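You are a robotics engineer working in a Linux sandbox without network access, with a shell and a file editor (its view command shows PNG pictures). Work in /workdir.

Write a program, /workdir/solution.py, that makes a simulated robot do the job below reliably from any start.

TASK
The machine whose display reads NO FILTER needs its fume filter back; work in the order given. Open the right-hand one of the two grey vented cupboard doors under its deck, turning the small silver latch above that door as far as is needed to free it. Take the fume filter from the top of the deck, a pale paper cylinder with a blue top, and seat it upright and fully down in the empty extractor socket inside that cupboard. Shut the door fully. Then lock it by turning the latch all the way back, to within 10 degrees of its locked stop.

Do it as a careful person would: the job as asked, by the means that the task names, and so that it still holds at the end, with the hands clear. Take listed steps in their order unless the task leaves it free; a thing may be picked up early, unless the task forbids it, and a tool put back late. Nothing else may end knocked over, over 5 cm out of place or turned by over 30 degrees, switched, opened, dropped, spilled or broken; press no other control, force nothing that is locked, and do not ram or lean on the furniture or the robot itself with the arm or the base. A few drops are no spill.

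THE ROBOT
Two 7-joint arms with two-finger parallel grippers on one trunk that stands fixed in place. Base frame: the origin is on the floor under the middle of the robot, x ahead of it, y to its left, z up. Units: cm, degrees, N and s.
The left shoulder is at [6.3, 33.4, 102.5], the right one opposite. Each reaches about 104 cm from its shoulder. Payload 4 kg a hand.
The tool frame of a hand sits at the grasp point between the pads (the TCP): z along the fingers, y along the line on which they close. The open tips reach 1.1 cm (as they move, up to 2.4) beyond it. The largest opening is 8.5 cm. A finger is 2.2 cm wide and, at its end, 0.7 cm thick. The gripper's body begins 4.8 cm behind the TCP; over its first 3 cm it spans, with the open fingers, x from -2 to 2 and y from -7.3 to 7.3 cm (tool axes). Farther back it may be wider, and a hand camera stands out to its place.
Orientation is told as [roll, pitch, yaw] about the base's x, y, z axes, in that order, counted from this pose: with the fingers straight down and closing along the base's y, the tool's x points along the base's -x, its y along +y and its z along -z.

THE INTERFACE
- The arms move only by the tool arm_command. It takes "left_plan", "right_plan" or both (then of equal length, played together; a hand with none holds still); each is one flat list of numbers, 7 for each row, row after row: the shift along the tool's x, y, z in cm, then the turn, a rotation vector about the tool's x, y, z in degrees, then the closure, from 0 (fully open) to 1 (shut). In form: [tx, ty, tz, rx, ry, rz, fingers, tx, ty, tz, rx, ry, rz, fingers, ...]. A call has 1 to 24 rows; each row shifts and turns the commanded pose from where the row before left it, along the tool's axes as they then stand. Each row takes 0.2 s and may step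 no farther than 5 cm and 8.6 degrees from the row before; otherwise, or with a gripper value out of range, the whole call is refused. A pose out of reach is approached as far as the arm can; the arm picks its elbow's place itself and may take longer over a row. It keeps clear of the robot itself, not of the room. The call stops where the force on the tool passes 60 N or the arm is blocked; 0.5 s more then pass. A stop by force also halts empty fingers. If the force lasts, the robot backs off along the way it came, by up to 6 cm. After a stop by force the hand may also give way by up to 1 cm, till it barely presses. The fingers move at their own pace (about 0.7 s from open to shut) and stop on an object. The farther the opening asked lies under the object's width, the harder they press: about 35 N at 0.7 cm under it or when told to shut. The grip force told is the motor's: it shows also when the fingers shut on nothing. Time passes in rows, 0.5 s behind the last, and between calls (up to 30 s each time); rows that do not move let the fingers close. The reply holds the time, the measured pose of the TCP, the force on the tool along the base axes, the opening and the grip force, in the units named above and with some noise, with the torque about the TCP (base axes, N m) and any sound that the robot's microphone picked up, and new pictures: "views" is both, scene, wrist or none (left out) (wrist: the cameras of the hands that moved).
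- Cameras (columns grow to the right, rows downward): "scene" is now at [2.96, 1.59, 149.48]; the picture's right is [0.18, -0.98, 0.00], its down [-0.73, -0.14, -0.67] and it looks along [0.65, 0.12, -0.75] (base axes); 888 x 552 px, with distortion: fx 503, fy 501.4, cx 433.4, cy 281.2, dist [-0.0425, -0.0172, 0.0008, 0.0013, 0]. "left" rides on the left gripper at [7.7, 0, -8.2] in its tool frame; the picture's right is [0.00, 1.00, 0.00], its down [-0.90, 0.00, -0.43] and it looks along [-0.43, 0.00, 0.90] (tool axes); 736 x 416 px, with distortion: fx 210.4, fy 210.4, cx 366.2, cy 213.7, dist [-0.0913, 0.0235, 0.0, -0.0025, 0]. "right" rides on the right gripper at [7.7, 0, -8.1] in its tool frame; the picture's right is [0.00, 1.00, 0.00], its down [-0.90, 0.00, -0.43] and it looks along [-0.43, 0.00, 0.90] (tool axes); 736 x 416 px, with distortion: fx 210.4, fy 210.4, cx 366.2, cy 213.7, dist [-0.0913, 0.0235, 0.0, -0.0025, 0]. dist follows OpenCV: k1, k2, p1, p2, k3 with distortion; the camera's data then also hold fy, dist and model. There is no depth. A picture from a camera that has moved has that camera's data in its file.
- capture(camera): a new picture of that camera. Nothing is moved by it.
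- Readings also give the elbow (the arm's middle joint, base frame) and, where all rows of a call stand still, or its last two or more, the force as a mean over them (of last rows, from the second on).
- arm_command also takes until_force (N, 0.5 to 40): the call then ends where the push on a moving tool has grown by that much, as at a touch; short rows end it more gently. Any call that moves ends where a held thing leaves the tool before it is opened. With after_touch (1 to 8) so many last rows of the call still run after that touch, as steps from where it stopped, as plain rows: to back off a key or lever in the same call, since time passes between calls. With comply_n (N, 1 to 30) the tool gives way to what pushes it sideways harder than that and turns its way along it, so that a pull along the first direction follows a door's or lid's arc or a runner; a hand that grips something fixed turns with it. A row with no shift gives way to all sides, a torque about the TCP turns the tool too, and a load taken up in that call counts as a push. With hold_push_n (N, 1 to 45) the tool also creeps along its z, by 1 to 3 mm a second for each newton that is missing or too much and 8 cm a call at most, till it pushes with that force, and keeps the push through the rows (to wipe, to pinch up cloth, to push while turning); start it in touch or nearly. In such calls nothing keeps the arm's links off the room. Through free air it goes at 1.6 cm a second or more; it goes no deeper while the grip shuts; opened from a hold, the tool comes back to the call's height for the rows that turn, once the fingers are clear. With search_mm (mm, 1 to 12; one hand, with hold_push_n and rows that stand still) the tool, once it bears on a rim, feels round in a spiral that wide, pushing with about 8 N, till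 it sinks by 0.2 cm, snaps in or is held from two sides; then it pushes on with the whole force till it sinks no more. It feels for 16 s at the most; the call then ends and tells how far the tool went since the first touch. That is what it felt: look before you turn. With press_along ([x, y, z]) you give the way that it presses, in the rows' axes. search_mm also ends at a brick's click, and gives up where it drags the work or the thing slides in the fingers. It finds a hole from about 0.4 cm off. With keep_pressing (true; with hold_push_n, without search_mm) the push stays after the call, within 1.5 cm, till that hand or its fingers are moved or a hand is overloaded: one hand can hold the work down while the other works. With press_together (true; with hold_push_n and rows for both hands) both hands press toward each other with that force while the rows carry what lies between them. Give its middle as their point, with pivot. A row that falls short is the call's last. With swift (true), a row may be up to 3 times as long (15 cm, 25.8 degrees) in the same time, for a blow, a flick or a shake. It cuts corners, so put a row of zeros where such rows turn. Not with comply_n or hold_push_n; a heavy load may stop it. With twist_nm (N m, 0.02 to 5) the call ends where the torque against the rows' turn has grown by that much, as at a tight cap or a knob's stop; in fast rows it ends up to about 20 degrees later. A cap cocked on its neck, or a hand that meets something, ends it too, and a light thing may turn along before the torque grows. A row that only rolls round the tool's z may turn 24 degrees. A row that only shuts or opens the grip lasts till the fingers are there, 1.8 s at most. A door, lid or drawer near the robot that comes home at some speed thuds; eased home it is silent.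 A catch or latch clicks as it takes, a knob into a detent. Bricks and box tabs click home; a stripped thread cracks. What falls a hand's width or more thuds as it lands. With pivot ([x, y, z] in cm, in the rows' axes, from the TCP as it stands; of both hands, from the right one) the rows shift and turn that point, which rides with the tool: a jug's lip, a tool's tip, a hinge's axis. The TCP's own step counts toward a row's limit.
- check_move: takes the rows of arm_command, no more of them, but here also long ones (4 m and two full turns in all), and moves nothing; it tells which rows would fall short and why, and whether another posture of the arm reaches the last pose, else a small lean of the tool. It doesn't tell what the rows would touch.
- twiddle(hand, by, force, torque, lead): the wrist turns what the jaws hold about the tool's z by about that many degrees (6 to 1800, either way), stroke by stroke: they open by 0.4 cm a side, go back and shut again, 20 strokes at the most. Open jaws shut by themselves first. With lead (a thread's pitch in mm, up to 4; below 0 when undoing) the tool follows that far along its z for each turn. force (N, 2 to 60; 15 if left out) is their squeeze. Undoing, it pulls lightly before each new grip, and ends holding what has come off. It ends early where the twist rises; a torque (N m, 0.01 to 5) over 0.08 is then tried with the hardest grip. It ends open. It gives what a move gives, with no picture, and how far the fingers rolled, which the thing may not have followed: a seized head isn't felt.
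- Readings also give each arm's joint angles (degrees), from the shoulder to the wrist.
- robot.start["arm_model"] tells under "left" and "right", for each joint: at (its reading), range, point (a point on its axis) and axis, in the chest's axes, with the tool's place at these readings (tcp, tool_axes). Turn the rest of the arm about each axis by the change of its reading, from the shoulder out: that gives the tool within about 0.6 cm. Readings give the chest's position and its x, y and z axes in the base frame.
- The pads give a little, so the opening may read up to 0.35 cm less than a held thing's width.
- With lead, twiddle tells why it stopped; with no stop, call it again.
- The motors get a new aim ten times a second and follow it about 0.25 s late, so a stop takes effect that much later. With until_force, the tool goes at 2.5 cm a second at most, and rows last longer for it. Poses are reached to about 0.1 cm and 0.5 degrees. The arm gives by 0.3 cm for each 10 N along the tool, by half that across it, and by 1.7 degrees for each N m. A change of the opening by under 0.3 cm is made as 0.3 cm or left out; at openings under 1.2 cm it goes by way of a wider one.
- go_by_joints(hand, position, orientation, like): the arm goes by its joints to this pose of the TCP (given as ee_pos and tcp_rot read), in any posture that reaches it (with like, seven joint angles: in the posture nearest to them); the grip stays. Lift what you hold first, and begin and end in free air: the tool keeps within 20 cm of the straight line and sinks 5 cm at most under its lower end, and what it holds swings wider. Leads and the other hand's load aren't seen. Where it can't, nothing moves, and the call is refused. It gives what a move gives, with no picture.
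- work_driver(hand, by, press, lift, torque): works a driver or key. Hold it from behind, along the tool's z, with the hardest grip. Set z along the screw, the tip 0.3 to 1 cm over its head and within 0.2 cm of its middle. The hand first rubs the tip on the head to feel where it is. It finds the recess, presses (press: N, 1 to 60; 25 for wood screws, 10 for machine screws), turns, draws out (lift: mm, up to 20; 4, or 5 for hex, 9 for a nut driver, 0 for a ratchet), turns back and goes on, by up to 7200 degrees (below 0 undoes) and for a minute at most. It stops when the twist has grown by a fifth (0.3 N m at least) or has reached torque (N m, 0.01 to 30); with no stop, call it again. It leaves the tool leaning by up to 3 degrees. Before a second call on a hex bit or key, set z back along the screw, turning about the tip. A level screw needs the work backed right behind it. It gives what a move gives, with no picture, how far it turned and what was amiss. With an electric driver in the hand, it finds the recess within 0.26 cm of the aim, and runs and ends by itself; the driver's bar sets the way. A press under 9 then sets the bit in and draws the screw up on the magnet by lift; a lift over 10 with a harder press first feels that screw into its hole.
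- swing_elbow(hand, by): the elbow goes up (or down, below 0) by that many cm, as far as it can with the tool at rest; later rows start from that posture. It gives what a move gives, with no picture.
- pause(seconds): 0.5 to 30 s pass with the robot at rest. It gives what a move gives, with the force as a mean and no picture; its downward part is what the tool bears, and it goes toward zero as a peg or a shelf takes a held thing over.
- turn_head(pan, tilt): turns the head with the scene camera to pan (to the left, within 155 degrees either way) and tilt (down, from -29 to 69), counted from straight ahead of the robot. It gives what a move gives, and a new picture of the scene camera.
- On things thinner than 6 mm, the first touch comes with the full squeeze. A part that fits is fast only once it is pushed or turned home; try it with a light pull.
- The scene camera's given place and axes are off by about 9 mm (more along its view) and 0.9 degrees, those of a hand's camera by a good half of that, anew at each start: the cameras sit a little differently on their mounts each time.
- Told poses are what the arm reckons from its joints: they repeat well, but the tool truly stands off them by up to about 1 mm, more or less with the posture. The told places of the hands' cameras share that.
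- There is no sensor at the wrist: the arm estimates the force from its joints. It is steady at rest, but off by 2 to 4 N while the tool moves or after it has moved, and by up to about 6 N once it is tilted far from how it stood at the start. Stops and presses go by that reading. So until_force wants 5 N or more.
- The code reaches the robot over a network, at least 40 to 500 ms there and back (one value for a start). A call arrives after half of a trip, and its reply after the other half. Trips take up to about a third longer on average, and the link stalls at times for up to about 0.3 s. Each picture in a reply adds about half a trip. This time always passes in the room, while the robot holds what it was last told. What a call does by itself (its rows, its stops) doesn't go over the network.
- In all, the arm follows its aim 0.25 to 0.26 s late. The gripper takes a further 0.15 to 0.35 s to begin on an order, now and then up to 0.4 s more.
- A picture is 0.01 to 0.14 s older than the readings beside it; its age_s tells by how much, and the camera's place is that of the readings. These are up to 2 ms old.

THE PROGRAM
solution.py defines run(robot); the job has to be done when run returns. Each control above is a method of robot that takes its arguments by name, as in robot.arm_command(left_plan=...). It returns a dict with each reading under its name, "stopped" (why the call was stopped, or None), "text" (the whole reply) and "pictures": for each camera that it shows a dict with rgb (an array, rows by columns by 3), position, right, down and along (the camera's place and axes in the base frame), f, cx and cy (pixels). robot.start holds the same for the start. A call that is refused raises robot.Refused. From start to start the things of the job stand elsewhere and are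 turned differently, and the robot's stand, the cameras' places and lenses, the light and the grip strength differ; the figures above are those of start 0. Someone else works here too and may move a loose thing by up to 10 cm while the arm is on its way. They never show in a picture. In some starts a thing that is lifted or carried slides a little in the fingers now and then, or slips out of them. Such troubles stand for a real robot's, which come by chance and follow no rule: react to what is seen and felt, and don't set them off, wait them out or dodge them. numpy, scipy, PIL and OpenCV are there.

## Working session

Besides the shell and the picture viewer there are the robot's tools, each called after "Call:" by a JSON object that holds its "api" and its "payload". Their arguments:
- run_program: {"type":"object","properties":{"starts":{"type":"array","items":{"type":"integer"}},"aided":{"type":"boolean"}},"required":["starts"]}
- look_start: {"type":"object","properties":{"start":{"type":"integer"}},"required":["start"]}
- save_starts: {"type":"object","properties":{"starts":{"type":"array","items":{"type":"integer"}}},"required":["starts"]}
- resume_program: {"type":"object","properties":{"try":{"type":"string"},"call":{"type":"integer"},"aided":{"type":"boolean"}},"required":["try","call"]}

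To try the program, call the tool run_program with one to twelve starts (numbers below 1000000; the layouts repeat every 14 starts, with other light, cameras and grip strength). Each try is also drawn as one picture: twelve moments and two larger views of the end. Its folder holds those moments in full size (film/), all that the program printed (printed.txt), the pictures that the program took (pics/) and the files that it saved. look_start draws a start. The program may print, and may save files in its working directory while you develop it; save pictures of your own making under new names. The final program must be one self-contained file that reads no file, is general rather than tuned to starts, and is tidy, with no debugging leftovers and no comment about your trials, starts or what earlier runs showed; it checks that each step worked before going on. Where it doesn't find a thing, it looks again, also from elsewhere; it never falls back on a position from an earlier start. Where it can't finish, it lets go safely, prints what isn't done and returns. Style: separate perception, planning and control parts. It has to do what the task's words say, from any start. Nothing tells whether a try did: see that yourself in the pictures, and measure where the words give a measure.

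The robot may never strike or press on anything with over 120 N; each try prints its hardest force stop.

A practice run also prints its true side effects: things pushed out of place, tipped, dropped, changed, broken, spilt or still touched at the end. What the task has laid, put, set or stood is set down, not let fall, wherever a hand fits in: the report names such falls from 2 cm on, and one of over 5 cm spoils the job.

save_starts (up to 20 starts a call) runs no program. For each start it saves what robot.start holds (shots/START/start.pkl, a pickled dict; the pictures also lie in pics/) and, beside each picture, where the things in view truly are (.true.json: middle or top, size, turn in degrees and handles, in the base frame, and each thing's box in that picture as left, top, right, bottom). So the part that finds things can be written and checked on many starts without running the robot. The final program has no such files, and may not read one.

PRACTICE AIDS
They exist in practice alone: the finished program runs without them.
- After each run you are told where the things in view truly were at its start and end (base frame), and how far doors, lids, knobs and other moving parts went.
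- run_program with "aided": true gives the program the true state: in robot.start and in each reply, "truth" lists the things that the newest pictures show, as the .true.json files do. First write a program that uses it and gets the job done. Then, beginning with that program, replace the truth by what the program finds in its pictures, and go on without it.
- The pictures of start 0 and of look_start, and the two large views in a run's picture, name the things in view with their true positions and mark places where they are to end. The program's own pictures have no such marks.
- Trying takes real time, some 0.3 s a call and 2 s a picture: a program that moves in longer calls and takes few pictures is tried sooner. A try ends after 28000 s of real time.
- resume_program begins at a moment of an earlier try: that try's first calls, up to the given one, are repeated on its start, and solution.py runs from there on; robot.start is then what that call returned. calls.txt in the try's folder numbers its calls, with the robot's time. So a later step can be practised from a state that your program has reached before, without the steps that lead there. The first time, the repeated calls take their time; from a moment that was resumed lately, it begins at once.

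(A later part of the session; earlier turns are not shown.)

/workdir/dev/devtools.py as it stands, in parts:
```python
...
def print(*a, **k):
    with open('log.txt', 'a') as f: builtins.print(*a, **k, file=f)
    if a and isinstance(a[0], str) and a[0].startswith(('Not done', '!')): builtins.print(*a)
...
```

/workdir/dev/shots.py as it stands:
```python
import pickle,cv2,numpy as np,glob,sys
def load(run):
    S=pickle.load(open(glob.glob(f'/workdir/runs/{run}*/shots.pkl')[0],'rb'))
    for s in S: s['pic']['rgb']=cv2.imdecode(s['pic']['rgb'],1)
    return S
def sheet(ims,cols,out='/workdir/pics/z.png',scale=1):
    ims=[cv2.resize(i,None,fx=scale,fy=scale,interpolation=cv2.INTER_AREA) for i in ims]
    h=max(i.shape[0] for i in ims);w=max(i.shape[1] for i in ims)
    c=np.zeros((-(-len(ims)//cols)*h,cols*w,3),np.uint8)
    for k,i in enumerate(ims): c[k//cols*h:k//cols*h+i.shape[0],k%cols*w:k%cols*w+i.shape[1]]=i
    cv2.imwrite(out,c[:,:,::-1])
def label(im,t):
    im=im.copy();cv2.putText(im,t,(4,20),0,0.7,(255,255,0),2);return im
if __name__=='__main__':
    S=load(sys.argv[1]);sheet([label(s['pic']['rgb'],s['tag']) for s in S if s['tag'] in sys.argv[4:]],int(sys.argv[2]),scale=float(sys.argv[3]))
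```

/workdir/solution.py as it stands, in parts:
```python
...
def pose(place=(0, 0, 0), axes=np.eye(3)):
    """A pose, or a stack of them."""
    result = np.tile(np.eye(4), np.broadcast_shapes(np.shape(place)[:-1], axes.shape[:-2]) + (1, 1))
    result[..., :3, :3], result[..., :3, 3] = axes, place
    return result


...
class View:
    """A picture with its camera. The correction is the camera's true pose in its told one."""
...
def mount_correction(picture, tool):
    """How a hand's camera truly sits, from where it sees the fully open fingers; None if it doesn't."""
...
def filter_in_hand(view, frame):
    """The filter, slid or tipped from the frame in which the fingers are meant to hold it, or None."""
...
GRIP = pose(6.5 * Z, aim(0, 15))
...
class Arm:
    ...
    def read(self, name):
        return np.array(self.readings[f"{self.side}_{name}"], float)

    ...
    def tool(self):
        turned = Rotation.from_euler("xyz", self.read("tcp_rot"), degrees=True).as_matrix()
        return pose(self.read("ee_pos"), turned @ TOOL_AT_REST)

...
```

Call:
{"api": "run_program", "payload": {"starts": [49,50,51,52,53,54,55,56,57,58,59,60]}}

```text
start 49: the program ran to its end; ended at 262 s after 116 calls; force stops 0; side effects: none; picture: runs/020_start49/film.png
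truly, at the start (base frame, cm): first filter cupboard door middle [66.9, 7.2, 43.7], turned to 0.0 degrees (shut 0.0, open 95.0); fume filter middle [71.1, 10.6, 93.0], turned -81.0 degrees; first filter cupboard latch middle [69.6, 7.3, 79.4], turned to 25.0 degrees (shut 0.0, open 90.0); first supply cupboard latch middle [45.5, 31.4, 79.1], turned to 0.0 degrees (shut 0.0, open 90.0); ceramic blank middle [64.8, -35.7, 90.5], turned -45.0 degrees; ceramic blank middle [65.3, -36.2, 90.4], turned -45.0 degrees; ceramic blank middle [65.7, -36.6, 90.4], turned -45.0 degrees; ceramic blank middle [66.1, -37.0, 90.4], turned -45.0 degrees; ceramic blank middle [66.5, -37.5, 90.5], turned -45.0 degrees; ceramic blank middle [67.0, -37.9, 90.5], turned -45.0 degrees; ceramic blank middle [67.4, -38.3, 90.5], turned -45.0 degrees; ceramic blank middle [67.9, -38.7, 90.4], turned -45.0 degrees; ceramic blank middle [68.3, -39.2, 90.5], turned -45.0 degrees; ceramic blank middle [68.8, -39.6, 90.4], turned -45.0 degrees; ceramic blank middle [69.2, -40.0, 90.5], turned -45.0 degrees; ceramic blank middle [69.6, -40.5, 90.4], turned -45.0 degrees
truly, at the end (base frame, cm): first filter cupboard door middle [66.9, 7.2, 43.7], turned to -0.0 degrees (shut 0.0, open 95.0); fume filter middle [76.9, 14.9, 58.5], turned -87.0 degrees; first filter cupboard latch middle [70.6, 6.3, 79.1], turned to -0.0 degrees (shut 0.0, open 90.0); ceramic blank middle [64.8, -35.7, 90.5], turned -45.0 degrees; ceramic blank middle [65.3, -36.2, 90.4], turned -45.0 degrees; ceramic blank middle [65.7, -36.6, 90.4], turned -45.0 degrees; ceramic blank middle [66.1, -37.0, 90.4], turned -45.0 degrees; ceramic blank middle [66.5, -37.5, 90.5], turned -45.0 degrees; ceramic blank middle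 [67.0, -37.9, 90.5], turned -45.0 degrees; ceramic blank middle [67.4, -38.3, 90.5], turned -45.0 degrees; ceramic blank middle [67.9, -38.7, 90.4], turned -45.0 degrees; ceramic blank middle [68.3, -39.2, 90.5], turned -45.0 degrees; ceramic blank middle [68.8, -39.6, 90.4], turned -45.0 degrees; ceramic blank middle [69.2, -40.0, 90.5], turned -45.0 degrees; first supply cupboard latch middle [45.5, 31.4, 79.1], turned to 0.0 degrees (shut 0.0, open 90.0); ceramic blank middle [69.6, -40.5, 90.4], turned -45.0 degrees
truly, parts that move: first filter cupboard door turns from 0 (shut) to 95 (open) degrees: 0 at the start, 0 to 92 on the way, -0 at the end; first filter cupboard latch turns from 0 (shut) to 90 (open) degrees: 25 at the start, -0 to 86.9 on the way, -0 at the end; first supply cupboard latch turns from 0 (shut) to 90 (open) degrees: 0 at the start, 0 to 0 on the way, 0 at the end; first cover switch turns from 0 (shut) to 60 (open) degrees: 0 at the start, 0 to 0 on the way, 0 at the end; first vacuum switch turns from 0 (shut) to 60 (open) degrees: 0 at the start, 0 to 0 on the way, 0 at the end; air dump button slides from 0 (shut) to 4 (open) mm: -0 at the start, -0 to -0 on the way, -0 at the end; first pattern switch turns from 0 (shut) to 60 (open) degrees: 0 at the start, 0 to 0 on the way, 0 at the end; first supply cupboard door turns from 0 (shut) to 95 (open) degrees: 0 at the start, 0 to 0 on the way, 0 at the end

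start 50: the program ran to its end; ended at 277 s after 116 calls; force stops 0; side effects: none; picture: runs/020_start50/film.png
truly, at the start (base frame, cm): first filter cupboard door middle [73.9, 7.2, 43.7], turned to 0.0 degrees (shut 0.0, open 95.0); fume filter middle [87.3, 21.6, 93.0], turned -33.0 degrees; first filter cupboard latch middle [76.7, 7.3, 79.4], turned to 25.0 degrees (shut 0.0, open 90.0); first supply cupboard latch middle [52.6, 31.4, 79.1], turned to 0.0 degrees (shut 0.0, open 90.0)
truly, at the end (base frame, cm): first filter cupboard door middle [73.9, 7.2, 43.7], turned to -0.0 degrees (shut 0.0, open 95.0); fume filter middle [84.1, 14.8, 58.5], turned -32.0 degrees; first filter cupboard latch middle [77.7, 6.3, 79.1], turned to -0.0 degrees (shut 0.0, open 90.0); ceramic blank middle [71.9, -35.7, 90.5], turned -45.0 degrees; ceramic blank middle [72.3, -36.1, 90.4], turned -45.0 degrees; ceramic blank middle [72.8, -36.6, 90.4], turned -45.0 degrees; ceramic blank middle [73.2, -37.0, 90.4], turned -45.0 degrees; ceramic blank middle [73.6, -37.5, 90.5], turned -45.0 degrees; ceramic blank middle [74.1, -37.9, 90.5], turned -45.0 degrees; ceramic blank middle [74.5, -38.3, 90.5], turned -45.0 degrees; ceramic blank middle [75.0, -38.7, 90.4], turned -45.0 degrees; ceramic blank middle [75.3, -39.2, 90.5], turned -45.0 degrees; ceramic blank middle [75.8, -39.6, 90.4], turned -45.0 degrees; ceramic blank middle [76.3, -40.0, 90.5], turned -45.0 degrees; ceramic blank middle [76.6, -40.5, 90.4], turned -45.0 degrees; first supply cupboard latch middle [52.6, 31.4, 79.1], turned to 0.0 degrees (shut 0.0, open 90.0)
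truly, parts that move: first filter cupboard door turns from 0 (shut) to 95 (open) degrees: 0 at the start, 0 to 90.8 on the way, -0 at the end; first filter cupboard latch turns from 0 (shut) to 90 (open) degrees: 25 at the start, -0 to 89 on the way, -0 at the end; first supply cupboard latch turns from 0 (shut) to 90 (open) degrees: 0 at the start, 0 to 0 on the way, 0 at the end; first supply cupboard door turns from 0 (shut) to 95 (open) degrees: 0 at the start, 0 to 0 on the way, 0 at the end; first chuck fixture slides from 0 (shut) to 323 (open) mm: 0 at the start, 0 to 0 on the way, 0 at the end; first pit shutter slides from 200 (shut) to 0 (open) mm: 0 at the start, 0 to 0 on the way, 0 at the end; first hood door turns from 0 (shut) to 110 (open) degrees: 0 at the start, 0 to 0 on the way, 0 at the end; air dump button slides from 0 (shut) to 4 (open) mm: -0 at the start, -0 to -0 on the way, -0 at the end

start 51: the program ran to its end; ended at 306 s after 134 calls; force stops 0; side effects: none; picture: runs/020_start51/film.png
truly, at the start (base frame, cm): first filter cupboard door middle [66.9, 0.2, 43.7], turned to 0.0 degrees (shut 0.0, open 95.0); fume filter middle [83.9, 5.6, 93.0], turned 15.0 degrees; first filter cupboard latch middle [69.6, 0.2, 79.4], turned to 25.0 degrees (shut 0.0, open 90.0); first supply cupboard latch middle [45.5, 24.3, 79.1], turned to 0.0 degrees (shut 0.0, open 90.0)
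truly, at the end (base frame, cm): first filter cupboard door middle [66.9, 0.2, 43.7], turned to -0.0 degrees (shut 0.0, open 95.0); fume filter middle [77.0, 7.9, 58.5], turned 12.0 degrees; first filter cupboard latch middle [70.6, -0.8, 79.1], turned to -0.0 degrees (shut 0.0, open 90.0); ceramic blank middle [64.8, -42.8, 90.5], turned -45.0 degrees; ceramic blank middle [65.3, -43.2, 90.4], turned -45.0 degrees; ceramic blank middle [65.7, -43.6, 90.4], turned -45.0 degrees; ceramic blank middle [66.1, -44.1, 90.4], turned -45.0 degrees; ceramic blank middle [66.5, -44.6, 90.5], turned -45.0 degrees; ceramic blank middle [67.0, -45.0, 90.5], turned -45.0 degrees; ceramic blank middle [67.4, -45.4, 90.5], turned -45.0 degrees; ceramic blank middle [67.9, -45.8, 90.4], turned -45.0 degrees; ceramic blank middle [68.3, -46.3, 90.5], turned -45.0 degrees; ceramic blank middle [68.8, -46.7, 90.4], turned -45.0 degrees; ceramic blank middle [69.2, -47.1, 90.5], turned -45.0 degrees; ceramic blank middle [69.6, -47.6, 90.4], turned -45.0 degrees; first supply cupboard latch middle [45.5, 24.3, 79.1], turned to 0.0 degrees (shut 0.0, open 90.0)
truly, parts that move: first filter cupboard door turns from 0 (shut) to 95 (open) degrees: 0 at the start, 0 to 91.9 on the way, -0 at the end; first filter cupboard latch turns from 0 (shut) to 90 (open) degrees: 25 at the start, -0 to 86.9 on the way, -0 at the end; first supply cupboard latch turns from 0 (shut) to 90 (open) degrees: 0 at the start, 0 to 0 on the way, 0 at the end; first cover switch turns from 0 (shut) to 60 (open) degrees: 0 at the start, 0 to 0 on the way, 0 at the end; first vacuum switch turns from 0 (shut) to 60 (open) degrees: 0 at the start, 0 to 0 on the way, 0 at the end; first stop button slides from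 0 (shut) to 5 (open) mm: 0 at the start, 0 to 0 on the way, 0 at the end; first pattern switch turns from 0 (shut) to 60 (open) degrees: 0 at the start, 0 to 0 on the way, 0 at the end; first supply cupboard door turns from 0 (shut) to 95 (open) degrees: 0 at the start, 0 to 0 on the way, 0 at the end

start 52: the program ran to its end; ended at 274 s after 116 calls; force stops 0; side effects: none; picture: runs/020_start52/film.png
truly, at the start (base frame, cm): first filter cupboard door middle [66.9, 7.2, 43.7], turned to 0.0 degrees (shut 0.0, open 95.0); fume filter middle [79.9, 20.2, 93.0], turned -52.0 degrees; first filter cupboard latch middle [69.6, 7.2, 79.4], turned to 25.0 degrees (shut 0.0, open 90.0); ceramic blank middle [64.8, -35.8, 90.5], turned -45.0 degrees; ceramic blank middle [65.3, -36.2, 90.4], turned -45.0 degrees; first supply cupboard latch middle [45.5, 31.4, 79.1], turned to 0.0 degrees (shut 0.0, open 90.0); ceramic blank middle [65.7, -36.6, 90.4], turned -45.0 degrees; ceramic blank middle [66.1, -37.0, 90.4], turned -45.0 degrees; ceramic blank middle [66.5, -37.5, 90.5], turned -45.0 degrees; ceramic blank middle [67.0, -37.9, 90.5], turned -45.0 degrees; ceramic blank middle [67.4, -38.4, 90.5], turned -45.0 degrees; ceramic blank middle [67.9, -38.8, 90.4], turned -45.0 degrees; ceramic blank middle [68.2, -39.2, 90.5], turned -45.0 degrees; ceramic blank middle [68.7, -39.6, 90.4], turned -45.0 degrees; ceramic blank middle [69.2, -40.1, 90.5], turned -45.0 degrees; ceramic blank middle [69.6, -40.5, 90.4], turned -45.0 degrees
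truly, at the end (base frame, cm): first filter cupboard door middle [66.9, 7.2, 43.7], turned to -0.0 degrees (shut 0.0, open 95.0); fume filter middle [76.9, 14.9, 58.5], turned -50.0 degrees; first filter cupboard latch middle [70.6, 6.3, 79.1], turned to -0.0 degrees (shut 0.0, open 90.0); ceramic blank middle [64.8, -35.8, 90.5], turned -45.0 degrees; ceramic blank middle [65.3, -36.2, 90.4], turned -45.0 degrees; ceramic blank middle [65.7, -36.6, 90.4], turned -45.0 degrees; ceramic blank middle [66.1, -37.0, 90.4], turned -45.0 degrees; ceramic blank middle [66.5, -37.5, 90.5], turned -45.0 degrees; ceramic blank middle [67.0, -37.9, 90.5], turned -45.0 degrees; ceramic blank middle [67.4, -38.4, 90.5], turned -45.0 degrees; ceramic blank middle [67.9, -38.8, 90.4], turned -45.0 degrees; ceramic blank middle [68.2, -39.2, 90.5], turned -45.0 degrees; ceramic blank middle [68.7, -39.6, 90.4], turned -45.0 degrees; ceramic blank middle [69.2, -40.1, 90.5], turned -45.0 degrees; ceramic blank middle [69.6, -40.5, 90.4], turned -45.0 degrees; first supply cupboard latch middle [45.5, 31.4, 79.1], turned to 0.0 degrees (shut 0.0, open 90.0)
truly, parts that move: first filter cupboard door turns from 0 (shut) to 95 (open) degrees: 0 at the start, 0 to 91.6 on the way, -0 at the end; first filter cupboard latch turns from 0 (shut) to 90 (open) degrees: 25 at the start, -0 to 87.2 on the way, -0 at the end; first supply cupboard latch turns from 0 (shut) to 90 (open) degrees: 0 at the start, 0 to 0 on the way, 0 at the end; first cover switch turns from 0 (shut) to 60 (open) degrees: 0 at the start, 0 to 0 on the way, 0 at the end; first pattern switch turns from 0 (shut) to 60 (open) degrees: 0 at the start, 0 to 0 on the way, 0 at the end; first supply cupboard door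 turns from 0 (shut) to 95 (open) degrees: 0 at the start, 0 to 0 on the way, 0 at the end; first chuck fixture slides from 0 (shut) to 323 (open) mm: 0 at the start, 0 to 0 on the way, 0 at the end; first pit shutter slides from 200 (shut) to 0 (open) mm: 0 at the start, 0 to 0 on the way, 0 at the end

start 53: the program ran to its end; ended at 274 s after 116 calls; force stops 0; side effects: none; picture: runs/020_start53/film.png
truly, at the start (base frame, cm): first filter cupboard door middle [66.9, 0.2, 43.7], turned to 0.0 degrees (shut 0.0, open 95.0); fume filter middle [61.7, 32.6, 93.0], turned 11.0 degrees; first filter cupboard latch middle [69.6, 0.2, 79.4], turned to 25.0 degrees (shut 0.0, open 90.0); first supply cupboard latch middle [45.5, 24.3, 79.1], turned to 0.0 degrees (shut 0.0, open 90.0); ceramic blank middle [64.8, -42.8, 90.5], turned -45.0 degrees; ceramic blank middle [65.3, -43.2, 90.4], turned -45.0 degrees; ceramic blank middle [65.7, -43.6, 90.4], turned -45.0 degrees; ceramic blank middle [66.1, -44.1, 90.4], turned -45.0 degrees; ceramic blank middle [66.5, -44.6, 90.5], turned -45.0 degrees; ceramic blank middle [67.0, -45.0, 90.5], turned -45.0 degrees; ceramic blank middle [67.4, -45.4, 90.5], turned -45.0 degrees; ceramic blank middle [67.9, -45.8, 90.4], turned -45.0 degrees; ceramic blank middle [68.3, -46.3, 90.5], turned -45.0 degrees; ceramic blank middle [68.8, -46.7, 90.4], turned -45.0 degrees; ceramic blank middle [69.2, -47.1, 90.5], turned -45.0 degrees; ceramic blank middle [69.6, -47.6, 90.4], turned -45.0 degrees
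truly, at the end (base frame, cm): first filter cupboard door middle [66.9, 0.2, 43.7], turned to -0.0 degrees (shut 0.0, open 95.0); fume filter middle [77.3, 7.9, 58.5], turned -5.0 degrees; first filter cupboard latch middle [70.6, -0.8, 79.1], turned to -0.0 degrees (shut 0.0, open 90.0); ceramic blank middle [64.8, -42.8, 90.5], turned -45.0 degrees; ceramic blank middle [65.3, -43.2, 90.4], turned -45.0 degrees; ceramic blank middle [65.7, -43.6, 90.4], turned -45.0 degrees; ceramic blank middle [66.1, -44.1, 90.4], turned -45.0 degrees; ceramic blank middle [66.5, -44.6, 90.5], turned -45.0 degrees; ceramic blank middle [67.0, -45.0, 90.5], turned -45.0 degrees; ceramic blank middle [67.4, -45.4, 90.5], turned -45.0 degrees; ceramic blank middle [67.9, -45.8, 90.4], turned -45.0 degrees; ceramic blank middle [68.3, -46.3, 90.5], turned -45.0 degrees; ceramic blank middle [68.8, -46.7, 90.4], turned -45.0 degrees; ceramic blank middle [69.2, -47.1, 90.5], turned -45.0 degrees; ceramic blank middle [69.6, -47.6, 90.4], turned -45.0 degrees; first supply cupboard latch middle [45.5, 24.3, 79.1], turned to 0.0 degrees (shut 0.0, open 90.0)
truly, parts that move: first filter cupboard door turns from 0 (shut) to 95 (open) degrees: 0 at the start, 0 to 91 on the way, -0 at the end; first filter cupboard latch turns from 0 (shut) to 90 (open) degrees: 25 at the start, -0 to 86.8 on the way, -0 at the end; first supply cupboard latch turns from 0 (shut) to 90 (open) degrees: 0 at the start, 0 to 0 on the way, 0 at the end; first vacuum switch turns from 0 (shut) to 60 (open) degrees: 0 at the start, 0 to 0 on the way, 0 at the end; first cover switch turns from 0 (shut) to 60 (open) degrees: 0 at the start, 0 to 0 on the way, 0 at the end; first stop button slides from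 0 (shut) to 5 (open) mm: 0 at the start, 0 to 0 on the way, 0 at the end; first reset button slides from 0 (shut) to 4 (open) mm: -0 at the start, -0 to -0 on the way, -0 at the end; first start button slides from 0 (shut) to 4 (open) mm: -0 at the start, -0 to -0 on the way, -0 at the end

start 54: the program ran to its end; ended at 273 s after 117 calls; force stops 0; side effects: none; picture: runs/020_start54/film.png
truly, at the start (base frame, cm): first filter cupboard door middle [66.9, 0.2, 43.7], turned to 0.0 degrees (shut 0.0, open 95.0); fume filter middle [57.1, 34.2, 93.0], turned -50.0 degrees; first filter cupboard latch middle [69.6, 0.2, 79.4], turned to 25.0 degrees (shut 0.0, open 90.0); first supply cupboard latch middle [45.5, 24.3, 79.1], turned to 0.0 degrees (shut 0.0, open 90.0); ceramic blank middle [64.8, -42.8, 90.5], turned -45.0 degrees; ceramic blank middle [65.3, -43.2, 90.4], turned -45.0 degrees; ceramic blank middle [65.7, -43.6, 90.4], turned -45.0 degrees; ceramic blank middle [66.1, -44.1, 90.4], turned -45.0 degrees; ceramic blank middle [66.5, -44.6, 90.5], turned -45.0 degrees; ceramic blank middle [67.0, -45.0, 90.5], turned -45.0 degrees
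truly, at the end (base frame, cm): first filter cupboard door middle [66.9, 0.2, 43.7], turned to -0.0 degrees (shut 0.0, open 95.0); fume filter middle [77.0, 7.8, 58.5], turned -64.0 degrees; first filter cupboard latch middle [70.6, -0.8, 79.1], turned to -0.0 degrees (shut 0.0, open 90.0); ceramic blank middle [64.8, -42.8, 90.5], turned -45.0 degrees; ceramic blank middle [65.3, -43.2, 90.4], turned -45.0 degrees; ceramic blank middle [65.7, -43.6, 90.4], turned -45.0 degrees; ceramic blank middle [66.1, -44.1, 90.4], turned -45.0 degrees; ceramic blank middle [66.5, -44.6, 90.5], turned -45.0 degrees; ceramic blank middle [67.0, -45.0, 90.5], turned -45.0 degrees; ceramic blank middle [67.4, -45.4, 90.5], turned -45.0 degrees; ceramic blank middle [67.9, -45.8, 90.4], turned -45.0 degrees; ceramic blank middle [68.3, -46.3, 90.5], turned -45.0 degrees; ceramic blank middle [68.8, -46.7, 90.4], turned -45.0 degrees; ceramic blank middle [69.2, -47.1, 90.5], turned -45.0 degrees; ceramic blank middle [69.6, -47.6, 90.4], turned -45.0 degrees; ceramic blank middle [70.1, -47.9, 90.5], turned -45.0 degrees
truly, parts that move: first filter cupboard door turns from 0 (shut) to 95 (open) degrees: 0 at the start, 0 to 90.8 on the way, -0 at the end; first filter cupboard latch turns from 0 (shut) to 90 (open) degrees: 25 at the start, -0 to 90 on the way, -0 at the end; first supply cupboard latch turns from 0 (shut) to 90 (open) degrees: 0 at the start, 0 to 0 on the way, 0 at the end; first vacuum switch turns from 0 (shut) to 60 (open) degrees: 0 at the start, 0 to 0 on the way, 0 at the end; first cover switch turns from 0 (shut) to 60 (open) degrees: 0 at the start, 0 to 0 on the way, 0 at the end; first pattern switch turns from 0 (shut) to 60 (open) degrees: 0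 at the start, 0 to 0 on the way, 0 at the end; first stop button slides from 0 (shut) to 5 (open) mm: 0 at the start, 0 to 0 on the way, 0 at the end; first reset button slides from 0 (shut) to 4 (open) mm: -0 at the start, -0 to -0 on the way, -0 at the end

start 55: the program ran to its end; ended at 274 s after 116 calls; force stops 0; side effects: none; picture: runs/020_start55/film.png
truly, at the start (base frame, cm): first filter cupboard door middle [66.9, 0.2, 43.7], turned to 0.0 degrees (shut 0.0, open 95.0); fume filter middle [72.7, 18.7, 93.0], turned -145.0 degrees; first filter cupboard latch middle [69.6, 0.2, 79.4], turned to 25.0 degrees (shut 0.0, open 90.0); first supply cupboard latch middle [45.5, 24.3, 79.1], turned to 0.0 degrees (shut 0.0, open 90.0)
truly, at the end (base frame, cm): first filter cupboard door middle [66.9, 0.2, 43.7], turned to -0.0 degrees (shut 0.0, open 95.0); fume filter middle [77.1, 7.8, 58.5], turned -144.0 degrees; first filter cupboard latch middle [70.6, -0.8, 79.1], turned to -0.0 degrees (shut 0.0, open 90.0); ceramic blank middle [64.8, -42.8, 90.5], turned -45.0 degrees; ceramic blank middle [65.3, -43.2, 90.4], turned -45.0 degrees; ceramic blank middle [65.7, -43.6, 90.4], turned -45.0 degrees; ceramic blank middle [66.1, -44.1, 90.4], turned -45.0 degrees; ceramic blank middle [66.5, -44.6, 90.5], turned -45.0 degrees; ceramic blank middle [67.0, -45.0, 90.5], turned -45.0 degrees; ceramic blank middle [67.4, -45.4, 90.5], turned -45.0 degrees; ceramic blank middle [67.9, -45.8, 90.4], turned -45.0 degrees; ceramic blank middle [68.3, -46.3, 90.5], turned -45.0 degrees; ceramic blank middle [68.8, -46.7, 90.4], turned -45.0 degrees; ceramic blank middle [69.2, -47.1, 90.5], turned -45.0 degrees; ceramic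 blank middle [69.6, -47.6, 90.4], turned -45.0 degrees; first supply cupboard latch middle [45.5, 24.3, 79.1], turned to 0.0 degrees (shut 0.0, open 90.0)
truly, parts that move: first filter cupboard door turns from 0 (shut) to 95 (open) degrees: 0 at the start, 0 to 90.6 on the way, -0 at the end; first filter cupboard latch turns from 0 (shut) to 90 (open) degrees: 25 at the start, -0 to 87 on the way, -0 at the end; first supply cupboard latch turns from 0 (shut) to 90 (open) degrees: 0 at the start, 0 to 0 on the way, 0 at the end; first vacuum switch turns from 0 (shut) to 60 (open) degrees: 0 at the start, 0 to 0 on the way, 0 at the end; first cover switch turns from 0 (shut) to 60 (open) degrees: 0 at the start, 0 to 0 on the way, 0 at the end; first stop button slides from 0 (shut) to 5 (open) mm: 0 at the start, 0 to 0 on the way, 0 at the end; first reset button slides from 0 (shut) to 4 (open) mm: -0 at the start, -0 to -0 on the way, -0 at the end; first start button slides from 0 (shut) to 4 (open) mm: -0 at the start, -0 to -0 on the way, -0 at the end

start 56: the program ran to its end; ended at 318 s after 136 calls; force stops 0; side effects: none; picture: runs/020_start56/film.png
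truly, at the start (base frame, cm): first filter cupboard door middle [66.9, 0.1, 43.7], turned to 0.0 degrees (shut 0.0, open 95.0); fume filter middle [80.8, -9.7, 93.0], turned 141.0 degrees; first filter cupboard latch middle [69.6, 0.2, 79.4], turned to 25.0 degrees (shut 0.0, open 90.0); first supply cupboard latch middle [45.5, 24.3, 79.1], turned to 0.0 degrees (shut 0.0, open 90.0); ceramic blank middle [64.8, -42.8, 90.5], turned -45.0 degrees; ceramic blank middle [65.3, -43.2, 90.4], turned -45.0 degrees; ceramic blank middle [65.7, -43.7, 90.4], turned -45.0 degrees; ceramic blank middle [66.1, -44.1, 90.4], turned -45.0 degrees; ceramic blank middle [66.5, -44.6, 90.5], turned -45.0 degrees; ceramic blank middle [67.0, -45.0, 90.5], turned -45.0 degrees; ceramic blank middle [67.4, -45.4, 90.5], turned -45.0 degrees; ceramic blank middle [67.9, -45.8, 90.4], turned -45.0 degrees; ceramic blank middle [68.2, -46.3, 90.5], turned -45.0 degrees; ceramic blank middle [68.7, -46.7, 90.4], turned -45.0 degrees; ceramic blank middle [69.2, -47.1, 90.5], turned -45.0 degrees
truly, at the end (base frame, cm): first filter cupboard door middle [66.9, 0.1, 43.7], turned to -0.0 degrees (shut 0.0, open 95.0); fume filter middle [77.2, 7.8, 58.5], turned 166.0 degrees; first filter cupboard latch middle [70.6, -0.8, 79.1], turned to -0.0 degrees (shut 0.0, open 90.0); ceramic blank middle [64.8, -42.8, 90.5], turned -45.0 degrees; ceramic blank middle [65.3, -43.2, 90.4], turned -45.0 degrees; ceramic blank middle [65.7, -43.7, 90.4], turned -45.0 degrees; ceramic blank middle [66.1, -44.1, 90.4], turned -45.0 degrees; ceramic blank middle [66.5, -44.6, 90.5], turned -45.0 degrees; ceramic blank middle [67.0, -45.0, 90.5], turned -45.0 degrees; ceramic blank middle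 [67.4, -45.4, 90.5], turned -45.0 degrees; ceramic blank middle [67.9, -45.8, 90.4], turned -45.0 degrees; ceramic blank middle [68.2, -46.3, 90.5], turned -45.0 degrees; ceramic blank middle [68.7, -46.7, 90.4], turned -45.0 degrees; ceramic blank middle [69.2, -47.1, 90.5], turned -45.0 degrees; ceramic blank middle [69.6, -47.6, 90.4], turned -45.0 degrees; first supply cupboard latch middle [45.5, 24.3, 79.1], turned to 0.0 degrees (shut 0.0, open 90.0)
truly, parts that move: first filter cupboard door turns from 0 (shut) to 95 (open) degrees: 0 at the start, 0 to 91.3 on the way, -0 at the end; first filter cupboard latch turns from 0 (shut) to 90 (open) degrees: 25 at the start, -0 to 88.9 on the way, -0 at the end; first supply cupboard latch turns from 0 (shut) to 90 (open) degrees: 0 at the start, 0 to 0 on the way, 0 at the end; first vacuum switch turns from 0 (shut) to 60 (open) degrees: 0 at the start, 0 to 0 on the way, 0 at the end; first cover switch turns from 0 (shut) to 60 (open) degrees: 0 at the start, 0 to 0 on the way, 0 at the end; first pattern switch turns from 0 (shut) to 60 (open) degrees: 0 at the start, 0 to 0 on the way, 0 at the end; first stop button slides from 0 (shut) to 5 (open) mm: 0 at the start, 0 to 0 on the way, 0 at the end; first reset button slides from 0 (shut) to 4 (open) mm: -0 at the start, -0 to -0 on the way, -0 at the end

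start 57: the program ran to its end; ended at 350 s after 132 calls; force stops 0; side effects: none; picture: runs/020_start57/film.png
truly, at the start (base frame, cm): first filter cupboard door middle [74.0, 0.1, 43.7], turned to 0.0 degrees (shut 0.0, open 95.0); fume filter middle [85.7, 21.2, 93.0], turned -173.0 degrees; first filter cupboard latch middle [76.7, 0.2, 79.4], turned to 25.0 degrees (shut 0.0, open 90.0); first supply cupboard latch middle [52.6, 24.3, 79.1], turned to 0.0 degrees (shut 0.0, open 90.0)
truly, at the end (base frame, cm): first filter cupboard door middle [74.0, 0.1, 43.7], turned to -0.0 degrees (shut 0.0, open 95.0); fume filter middle [84.1, 7.9, 58.5], turned -179.0 degrees; first filter cupboard latch middle [77.7, -0.8, 79.1], turned to -0.0 degrees (shut 0.0, open 90.0); ceramic blank middle [71.9, -42.8, 90.5], turned -45.0 degrees; ceramic blank middle [72.3, -43.2, 90.4], turned -45.0 degrees; ceramic blank middle [72.8, -43.7, 90.4], turned -45.0 degrees; ceramic blank middle [73.2, -44.1, 90.4], turned -45.0 degrees; ceramic blank middle [73.6, -44.6, 90.5], turned -45.0 degrees; ceramic blank middle [74.1, -45.0, 90.5], turned -45.0 degrees; ceramic blank middle [74.5, -45.4, 90.5], turned -45.0 degrees; ceramic blank middle [74.9, -45.8, 90.4], turned -45.0 degrees; ceramic blank middle [75.3, -46.3, 90.5], turned -45.0 degrees; ceramic blank middle [75.8, -46.7, 90.4], turned -45.0 degrees; ceramic blank middle [76.2, -47.1, 90.5], turned -45.0 degrees; first supply cupboard latch middle [52.6, 24.3, 79.1], turned to 0.0 degrees (shut 0.0, open 90.0); ceramic blank middle [76.6, -47.6, 90.4], turned -45.0 degrees
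truly, parts that move: first filter cupboard door turns from 0 (shut) to 95 (open) degrees: 0 at the start, 0 to 91.5 on the way, -0 at the end; first filter cupboard latch turns from 0 (shut) to 90 (open) degrees: 25 at the start, -0 to 86.9 on the way, -0 at the end; first supply cupboard latch turns from 0 (shut) to 90 (open) degrees: 0 at the start, 0 to 0 on the way, 0 at the end; first vacuum switch turns from 0 (shut) to 60 (open) degrees: 0 at the start, 0 to 0 on the way, 0 at the end; first pattern switch turns from 0 (shut) to 60 (open) degrees: 0 at the start, 0 to 0 on the way, 0 at the end; first cover switch turns from 0 (shut) to 60 (open) degrees: 0 at the start, 0 to 0 on the way, 0 at the end; first supply cupboard door turns from 0 (shut) to 95 (open) degrees: 0 at the start, 0 to 0 on the way, 0 at the end; first chuck fixture slides from 0 (shut) to 323 (open) mm: 0 at the start, 0 to 0 on the way, 0 at the end

start 58: the program ran to its end; ended at 282 s after 120 calls; force stops 0; side effects: none; picture: runs/020_start58/film.png
truly, at the start (base frame, cm): first filter cupboard door middle [66.9, 7.2, 43.7], turned to 0.0 degrees (shut 0.0, open 95.0); fume filter middle [58.1, 37.5, 93.0], turned -46.0 degrees; first filter cupboard latch middle [69.6, 7.2, 79.4], turned to 25.0 degrees (shut 0.0, open 90.0); first supply cupboard latch middle [45.5, 31.4, 79.1], turned to 0.0 degrees (shut 0.0, open 90.0); ceramic blank middle [64.8, -35.8, 90.5], turned -45.0 degrees; ceramic blank middle [65.3, -36.2, 90.4], turned -45.0 degrees; ceramic blank middle [65.7, -36.6, 90.4], turned -45.0 degrees; ceramic blank middle [66.1, -37.0, 90.4], turned -45.0 degrees; ceramic blank middle [66.5, -37.5, 90.5], turned -45.0 degrees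; ceramic blank middle [67.0, -37.9, 90.5], turned -45.0 degrees; ceramic blank middle [67.4, -38.4, 90.5], turned -45.0 degrees; ceramic blank middle [67.9, -38.8, 90.4], turned -45.0 degrees; ceramic blank middle [68.2, -39.2, 90.5], turned -45.0 degrees; ceramic blank middle [68.7, -39.6, 90.4], turned -45.0 degrees; ceramic blank middle [69.2, -40.1, 90.5], turned -45.0 degrees; ceramic blank middle [69.6, -40.5, 90.4], turned -45.0 degrees
truly, at the end (base frame, cm): first filter cupboard door middle [66.9, 7.2, 43.7], turned to -0.0 degrees (shut 0.0, open 95.0); fume filter middle [77.0, 14.8, 58.5], turned -61.0 degrees; first filter cupboard latch middle [70.6, 6.3, 79.1], turned to -0.0 degrees (shut 0.0, open 90.0); ceramic blank middle [64.8, -35.8, 90.5], turned -45.0 degrees; ceramic blank middle [65.3, -36.2, 90.4], turned -45.0 degrees; ceramic blank middle [65.7, -36.6, 90.4], turned -45.0 degrees; ceramic blank middle [66.1, -37.0, 90.4], turned -45.0 degrees; ceramic blank middle [66.5, -37.5, 90.5], turned -45.0 degrees; ceramic blank middle [67.0, -37.9, 90.5], turned -45.0 degrees; ceramic blank middle [67.4, -38.4, 90.5], turned -45.0 degrees; ceramic blank middle [67.9, -38.8, 90.4], turned -45.0 degrees; ceramic blank middle [68.2, -39.2, 90.5], turned -45.0 degrees; ceramic blank middle [68.7, -39.6, 90.4], turned -45.0 degrees; ceramic blank middle [69.2, -40.1, 90.5], turned -45.0 degrees; ceramic blank middle [69.6, -40.5, 90.4], turned -45.0 degrees; first supply cupboard latch middle [45.5, 31.4, 79.1], turned to 0.0 degrees (shut 0.0, open 90.0)
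truly, parts that move: first filter cupboard door turns from 0 (shut) to 95 (open) degrees: 0 at the start, 0 to 91 on the way, -0 at the end; first filter cupboard latch turns from 0 (shut) to 90 (open) degrees: 25 at the start, -0 to 86.6 on the way, -0 at the end; first supply cupboard latch turns from 0 (shut) to 90 (open) degrees: 0 at the start, 0 to 0 on the way, 0 at the end; first pattern switch turns from 0 (shut) to 60 (open) degrees: 0 at the start, 0 to 0 on the way, 0 at the end; first supply cupboard door turns from 0 (shut) to 95 (open) degrees: 0 at the start, 0 to 0 on the way, 0 at the end; first chuck fixture slides from 0 (shut) to 323 (open) mm: 0 at the start, 0 to 0 on the way, 0 at the end; first stop button slides from 0 (shut) to 5 (open) mm: 0 at the start, 0 to 0 on the way, 0 at the end; first cover switch turns from 0 (shut) to 60 (open) degrees: 0 at the start, 0 to 0 on the way, 0 at the end

start 59: the program ran to its end; ended at 280 s after 115 calls; force stops 0; side effects: none; picture: runs/020_start59/film.png
truly, at the start (base frame, cm): first filter cupboard door middle [70.4, 3.7, 43.7], turned to 0.0 degrees (shut 0.0, open 95.0); fume filter middle [73.4, 15.9, 93.0], turned -104.0 degrees; first filter cupboard latch middle [73.1, 3.7, 79.4], turned to 25.0 degrees (shut 0.0, open 90.0); ceramic blank middle [68.4, -39.3, 90.5], turned -45.0 degrees; ceramic blank middle [68.8, -39.7, 90.4], turned -45.0 degrees; ceramic blank middle [69.3, -40.1, 90.4], turned -45.0 degrees; ceramic blank middle [69.7, -40.5, 90.4], turned -45.0 degrees; ceramic blank middle [70.1, -41.0, 90.5], turned -45.0 degrees; ceramic blank middle [70.5, -41.4, 90.5], turned -45.0 degrees; ceramic blank middle [71.0, -41.9, 90.5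], turned -45.0 degrees; ceramic blank middle [71.4, -42.3, 90.4], turned -45.0 degrees; first supply cupboard latch middle [49.0, 27.8, 79.1], turned to 0.0 degrees (shut 0.0, open 90.0); ceramic blank middle [71.8, -42.8, 90.5], turned -45.0 degrees; ceramic blank middle [72.3, -43.1, 90.4], turned -45.0 degrees; ceramic blank middle [72.7, -43.6, 90.5], turned -45.0 degrees
truly, at the end (base frame, cm): first filter cupboard door middle [70.4, 3.7, 43.7], turned to -0.0 degrees (shut 0.0, open 95.0); fume filter middle [80.9, 11.5, 58.5], turned -102.0 degrees; first filter cupboard latch middle [74.1, 2.7, 79.1], turned to -0.0 degrees (shut 0.0, open 90.0); ceramic blank middle [68.4, -39.3, 90.5], turned -45.0 degrees; ceramic blank middle [68.8, -39.7, 90.4], turned -45.0 degrees; ceramic blank middle [69.3, -40.1, 90.4], turned -45.0 degrees; ceramic blank middle [69.7, -40.5, 90.4], turned -45.0 degrees; ceramic blank middle [70.1, -41.0, 90.5], turned -45.0 degrees; ceramic blank middle [70.5, -41.4, 90.5], turned -45.0 degrees; ceramic blank middle [71.0, -41.9, 90.5], turned -45.0 degrees; ceramic blank middle [71.4, -42.3, 90.4], turned -45.0 degrees; ceramic blank middle [71.8, -42.8, 90.5], turned -45.0 degrees; ceramic blank middle [72.3, -43.1, 90.4], turned -45.0 degrees; ceramic blank middle [72.7, -43.6, 90.5], turned -45.0 degrees; ceramic blank middle [73.1, -44.0, 90.4], turned -45.0 degrees; first supply cupboard latch middle [49.0, 27.8, 79.1], turned to 0.0 degrees (shut 0.0, open 90.0)
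truly, parts that move: first filter cupboard door turns from 0 (shut) to 95 (open) degrees: 0 at the start, 0 to 91.2 on the way, -0 at the end; first filter cupboard latch turns from 0 (shut) to 90 (open) degrees: 25 at the start, -0 to 87 on the way, -0 at the end; first supply cupboard latch turns from 0 (shut) to 90 (open) degrees: 0 at the start, 0 to 0 on the way, 0 at the end; first supply cupboard door turns from 0 (shut) to 95 (open) degrees: 0 at the start, 0 to 0 on the way, 0 at the end; first chuck fixture slides from 0 (shut) to 323 (open) mm: 0 at the start, 0 to 0 on the way, 0 at the end; first pit shutter slides from 200 (shut) to 0 (open) mm: 0 at the start, 0 to 0 on the way, 0 at the end; first hood door turns from 0 (shut) to 110 (open) degrees: 0 at the start, 0 to 0 on the way, 0 at the end; air dump button slides from 0 (shut) to 4 (open) mm: -0 at the start, -0 to -0 on the way, -0 at the end

start 60: the program ran to its end; ended at 264 s after 116 calls; force stops 0; side effects: none; picture: runs/020_start60/film.png
truly, at the start (base frame, cm): first filter cupboard door middle [66.9, 14.3, 43.7], turned to 0.0 degrees (shut 0.0, open 95.0); fume filter middle [64.2, 21.1, 93.0], turned -16.0 degrees; first filter cupboard latch middle [69.6, 14.3, 79.4], turned to 25.0 degrees (shut 0.0, open 90.0); ceramic blank middle [64.8, -28.7, 90.5], turned -45.0 degrees; ceramic blank middle [65.3, -29.1, 90.4], turned -45.0 degrees; ceramic blank middle [65.7, -29.5, 90.4], turned -45.0 degrees; ceramic blank middle [66.1, -29.9, 90.4], turned -45.0 degrees; ceramic blank middle [66.5, -30.4, 90.5], turned -45.0 degrees; ceramic blank middle [67.0, -30.8, 90.5], turned -45.0 degrees; ceramic blank middle [67.4, -31.3, 90.5], turned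 -45.0 degrees; ceramic blank middle [67.9, -31.7, 90.4], turned -45.0 degrees; ceramic blank middle [68.3, -32.1, 90.5], turned -45.0 degrees; ceramic blank middle [68.7, -32.5, 90.4], turned -45.0 degrees; ceramic blank middle [69.2, -33.0, 90.5], turned -45.0 degrees; ceramic blank middle [69.6, -33.4, 90.4], turned -45.0 degrees; ceramic blank middle [70.1, -33.8, 90.5], turned -45.0 degrees
truly, at the end (base frame, cm): first filter cupboard door middle [66.9, 14.3, 43.7], turned to -0.0 degrees (shut 0.0, open 95.0); fume filter middle [77.3, 22.2, 58.5], turned -21.0 degrees; first filter cupboard latch middle [70.6, 13.3, 79.1], turned to -0.0 degrees (shut 0.0, open 90.0); ceramic blank middle [64.8, -28.7, 90.5], turned -45.0 degrees; ceramic blank middle [65.3, -29.1, 90.4], turned -45.0 degrees; ceramic blank middle [65.7, -29.5, 90.4], turned -45.0 degrees; ceramic blank middle [66.1, -29.9, 90.4], turned -45.0 degrees; ceramic blank middle [66.5, -30.4, 90.5], turned -45.0 degrees; ceramic blank middle [67.0, -30.8, 90.5], turned -45.0 degrees; ceramic blank middle [67.4, -31.3, 90.5], turned -45.0 degrees; ceramic blank middle [67.9, -31.7, 90.4], turned -45.0 degrees; ceramic blank middle [68.3, -32.1, 90.5], turned -45.0 degrees; ceramic blank middle [68.7, -32.5, 90.4], turned -45.0 degrees; ceramic blank middle [69.2, -33.0, 90.5], turned -45.0 degrees; ceramic blank middle [69.6, -33.4, 90.4], turned -45.0 degrees; first supply cupboard latch middle [45.5, 38.4, 79.1], turned to 0.0 degrees (shut 0.0, open 90.0)
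truly, parts that move: first filter cupboard door turns from 0 (shut) to 95 (open) degrees: 0 at the start, 0 to 90.4 on the way, -0 at the end; first filter cupboard latch turns from 0 (shut) to 90 (open) degrees: 25 at the start, -0 to 87 on the way, -0 at the end; first supply cupboard latch turns from 0 (shut) to 90 (open) degrees: 0 at the start, 0 to 0 on the way, 0 at the end; first supply cupboard door turns from 0 (shut) to 95 (open) degrees: 0 at the start, 0 to 0 on the way, 0 at the end; first chuck fixture slides from 0 (shut) to 323 (open) mm: 0 at the start, 0 to 0 on the way, 0 at the end; first pit shutter slides from 200 (shut) to 0 (open) mm: 0 at the start, 0 to 0 on the way, 0 at the end; air dump button slides from 0 (shut) to 4 (open) mm: -0 at the start, -0 to -0 on the way, -0 at the end; laser off button slides from 0 (shut) to 4 (open) mm: -0 at the start, -0 to -0 on the way, -0 at the end
```

```bash
cd /workdir && cat runs/020_*/printed.txt | wc -c; cat > /tmp/t11.py <<'E'
import glob,json,sys
exec(open('/workdir/solution.py').read())
from PIL import Image
sys.path.insert(0,'/workdir/dev')
from shots import sheet,label
CAM=pose((7.7,0,-8.1),Rotation.from_matrix(np.column_stack([[0,1,0],[-.9,0,-.43],[-.43,0,.9]])).as_matrix())
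def pic(f):
    p=json.load(open(f[:-4]+'.json')); p['rgb']=np.array(Image.open(f).convert('RGB')); return p
ims=[]
for d in sorted(glob.glob('/workdir/runs/020_*')):
    fs=sorted(glob.glob(d+'/pics/*right.png'))[1:]
    p=pic(fs[0]); mount=mount_correction(p,View(p).pose@inv(CAM)); out=[]
    for f in fs[9:-5]:
        p=pic(f); tool=View(p).pose@inv(CAM); fr=filter_in_hand(View(p,mount),tool@inv(GRIP))
        if fr is None: out.append('-'); continue
        g=inv(fr)@tool; out.append(f"{g[1,3]:.1f}/{g[2,3]:.1f}"+(f"@{fr[2,3]:.0f}" if len(fs)>21 else ""))
    print(d[18:],len(fs),len(glob.glob(d+'/pics/*scene.png')),' '.join(out))
    if len(fs)>21: ims+=[label(pic(f)['rgb'],d[18:]+' '+f[-13:-10]) for f in fs[9:13]]
sheet(ims,4,scale=0.42)
E
python3 /tmp/t11.py; head -9 runs/020_start58/calls.txt | tr '\n' ';'
```

```text
0
start49 21 4 0.1/6.6 0.1/6.7 0.2/6.8 0.2/6.7 0.2/6.8 0.2/6.8 0.2/6.8
start50 21 4 -0.1/6.6 -0.1/6.6 -0.1/6.6 -0.1/6.6 -0.1/6.6 -0.1/6.7 -0.1/6.6
start51 27 5 0.1/6.5@86 0.1/6.4@89 -2.4/9.7@86 -2.4/9.7@86 - -7.4/6.4@86 0.1/6.4@86 0.1/6.5@89 0.1/6.5@89 0.1/6.5@55 0.1/6.5@56 0.1/6.5@55 0.1/6.5@52
start52 21 4 0.1/6.4 0.0/6.5 0.0/6.5 0.1/6.4 0.1/6.5 0.1/6.5 0.1/6.5
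start53 21 4 0.1/6.5 0.1/6.5 0.1/6.5 0.1/6.4 0.1/6.4 0.1/6.5 0.1/6.4
start54 21 4 0.2/6.6 0.2/6.6 0.1/6.6 0.1/6.6 0.1/6.6 0.2/6.6 0.2/6.6
start55 21 4 0.0/6.5 0.0/6.5 0.1/6.5 0.1/6.5 0.1/6.5 0.1/6.6 0.1/6.5
start56 27 5 0.1/6.5@86 -0.0/6.6@89 -0.7/9.7@86 -0.7/9.7@86 - -7.3/6.6@86 0.1/6.5@86 0.2/6.5@89 0.2/6.6@89 0.1/6.5@56 0.2/6.5@56 0.4/6.6@56 0.3/6.6@52
start57 26 5 0.1/6.6@86 0.2/9.7@86 0.2/9.7@86 - -7.6/6.7@86 0.0/6.5@86 -0.0/6.5@89 0.1/6.5@89 0.1/6.5@56 0.1/6.5@55 0.1/6.5@56 0.1/6.5@52
start58 22 4 0.2/6.5@86 0.1/6.5@89 0.2/6.5@89 0.1/6.5@56 0.2/6.5@55 0.2/6.5@55 0.2/6.5@52 -
start59 21 4 0.1/6.6 0.1/6.7 0.1/6.7 0.1/6.6 0.1/6.7 0.1/6.7 0.1/6.7
start60 21 4 -0.0/6.5 -0.0/6.5 -0.1/6.5 -0.0/6.8 0.0/6.8 0.0/6.8 -0.0/6.8
1 5.0 s go_by_joints;2 9.9 s go_by_joints;3 11.1 s turn_head;4 12.9 s arm_command;5 21.3 s go_by_joints;6 25.8 s go_by_joints;7 29.5 s go_by_joints;8 29.6 s capture;9 31.5 s go_by_joints;
```

View /workdir/pics/z.png

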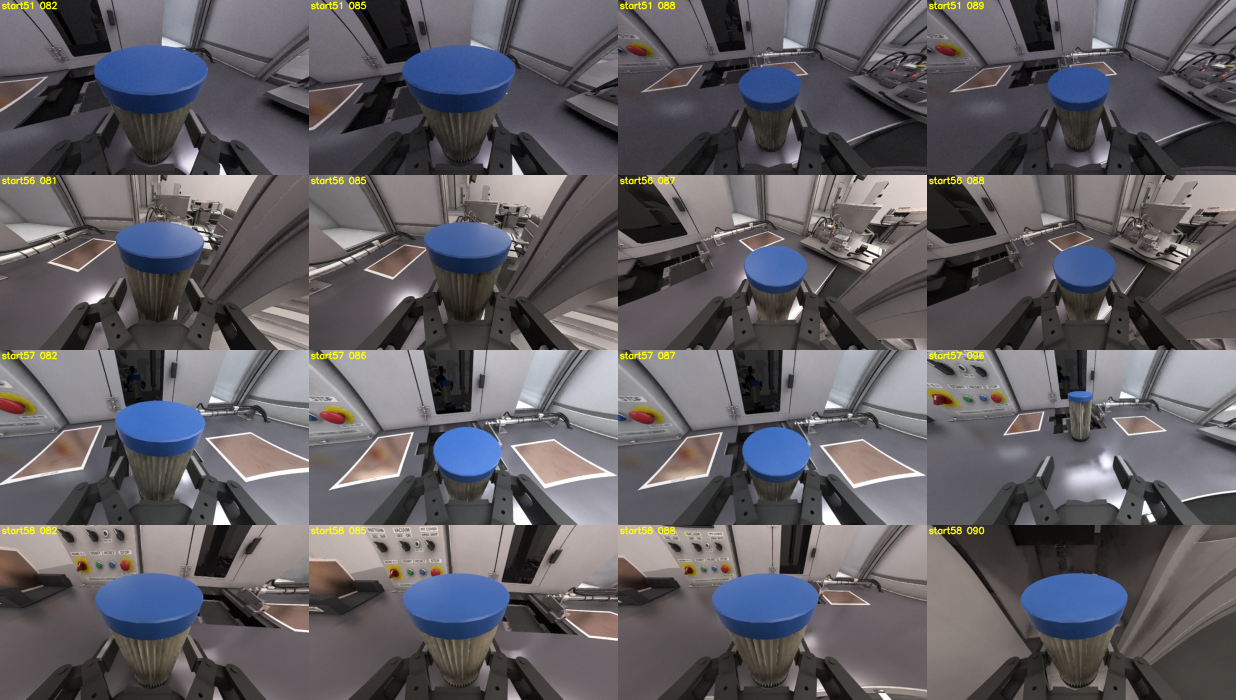

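```bash
cd /workdir && python3 - <<'E'
import glob,sys,numpy as np
sys.path.insert(0,'dev')
from shots import sheet,label
from PIL import Image
fs=sorted(glob.glob('runs/020_start58/pics/*right.png'))[-6:]
sheet([label(np.array(Image.open(f).convert('RGB')),f[-13:-10]) for f in fs],3,scale=0.55)
E
```

```text
(no output)
```

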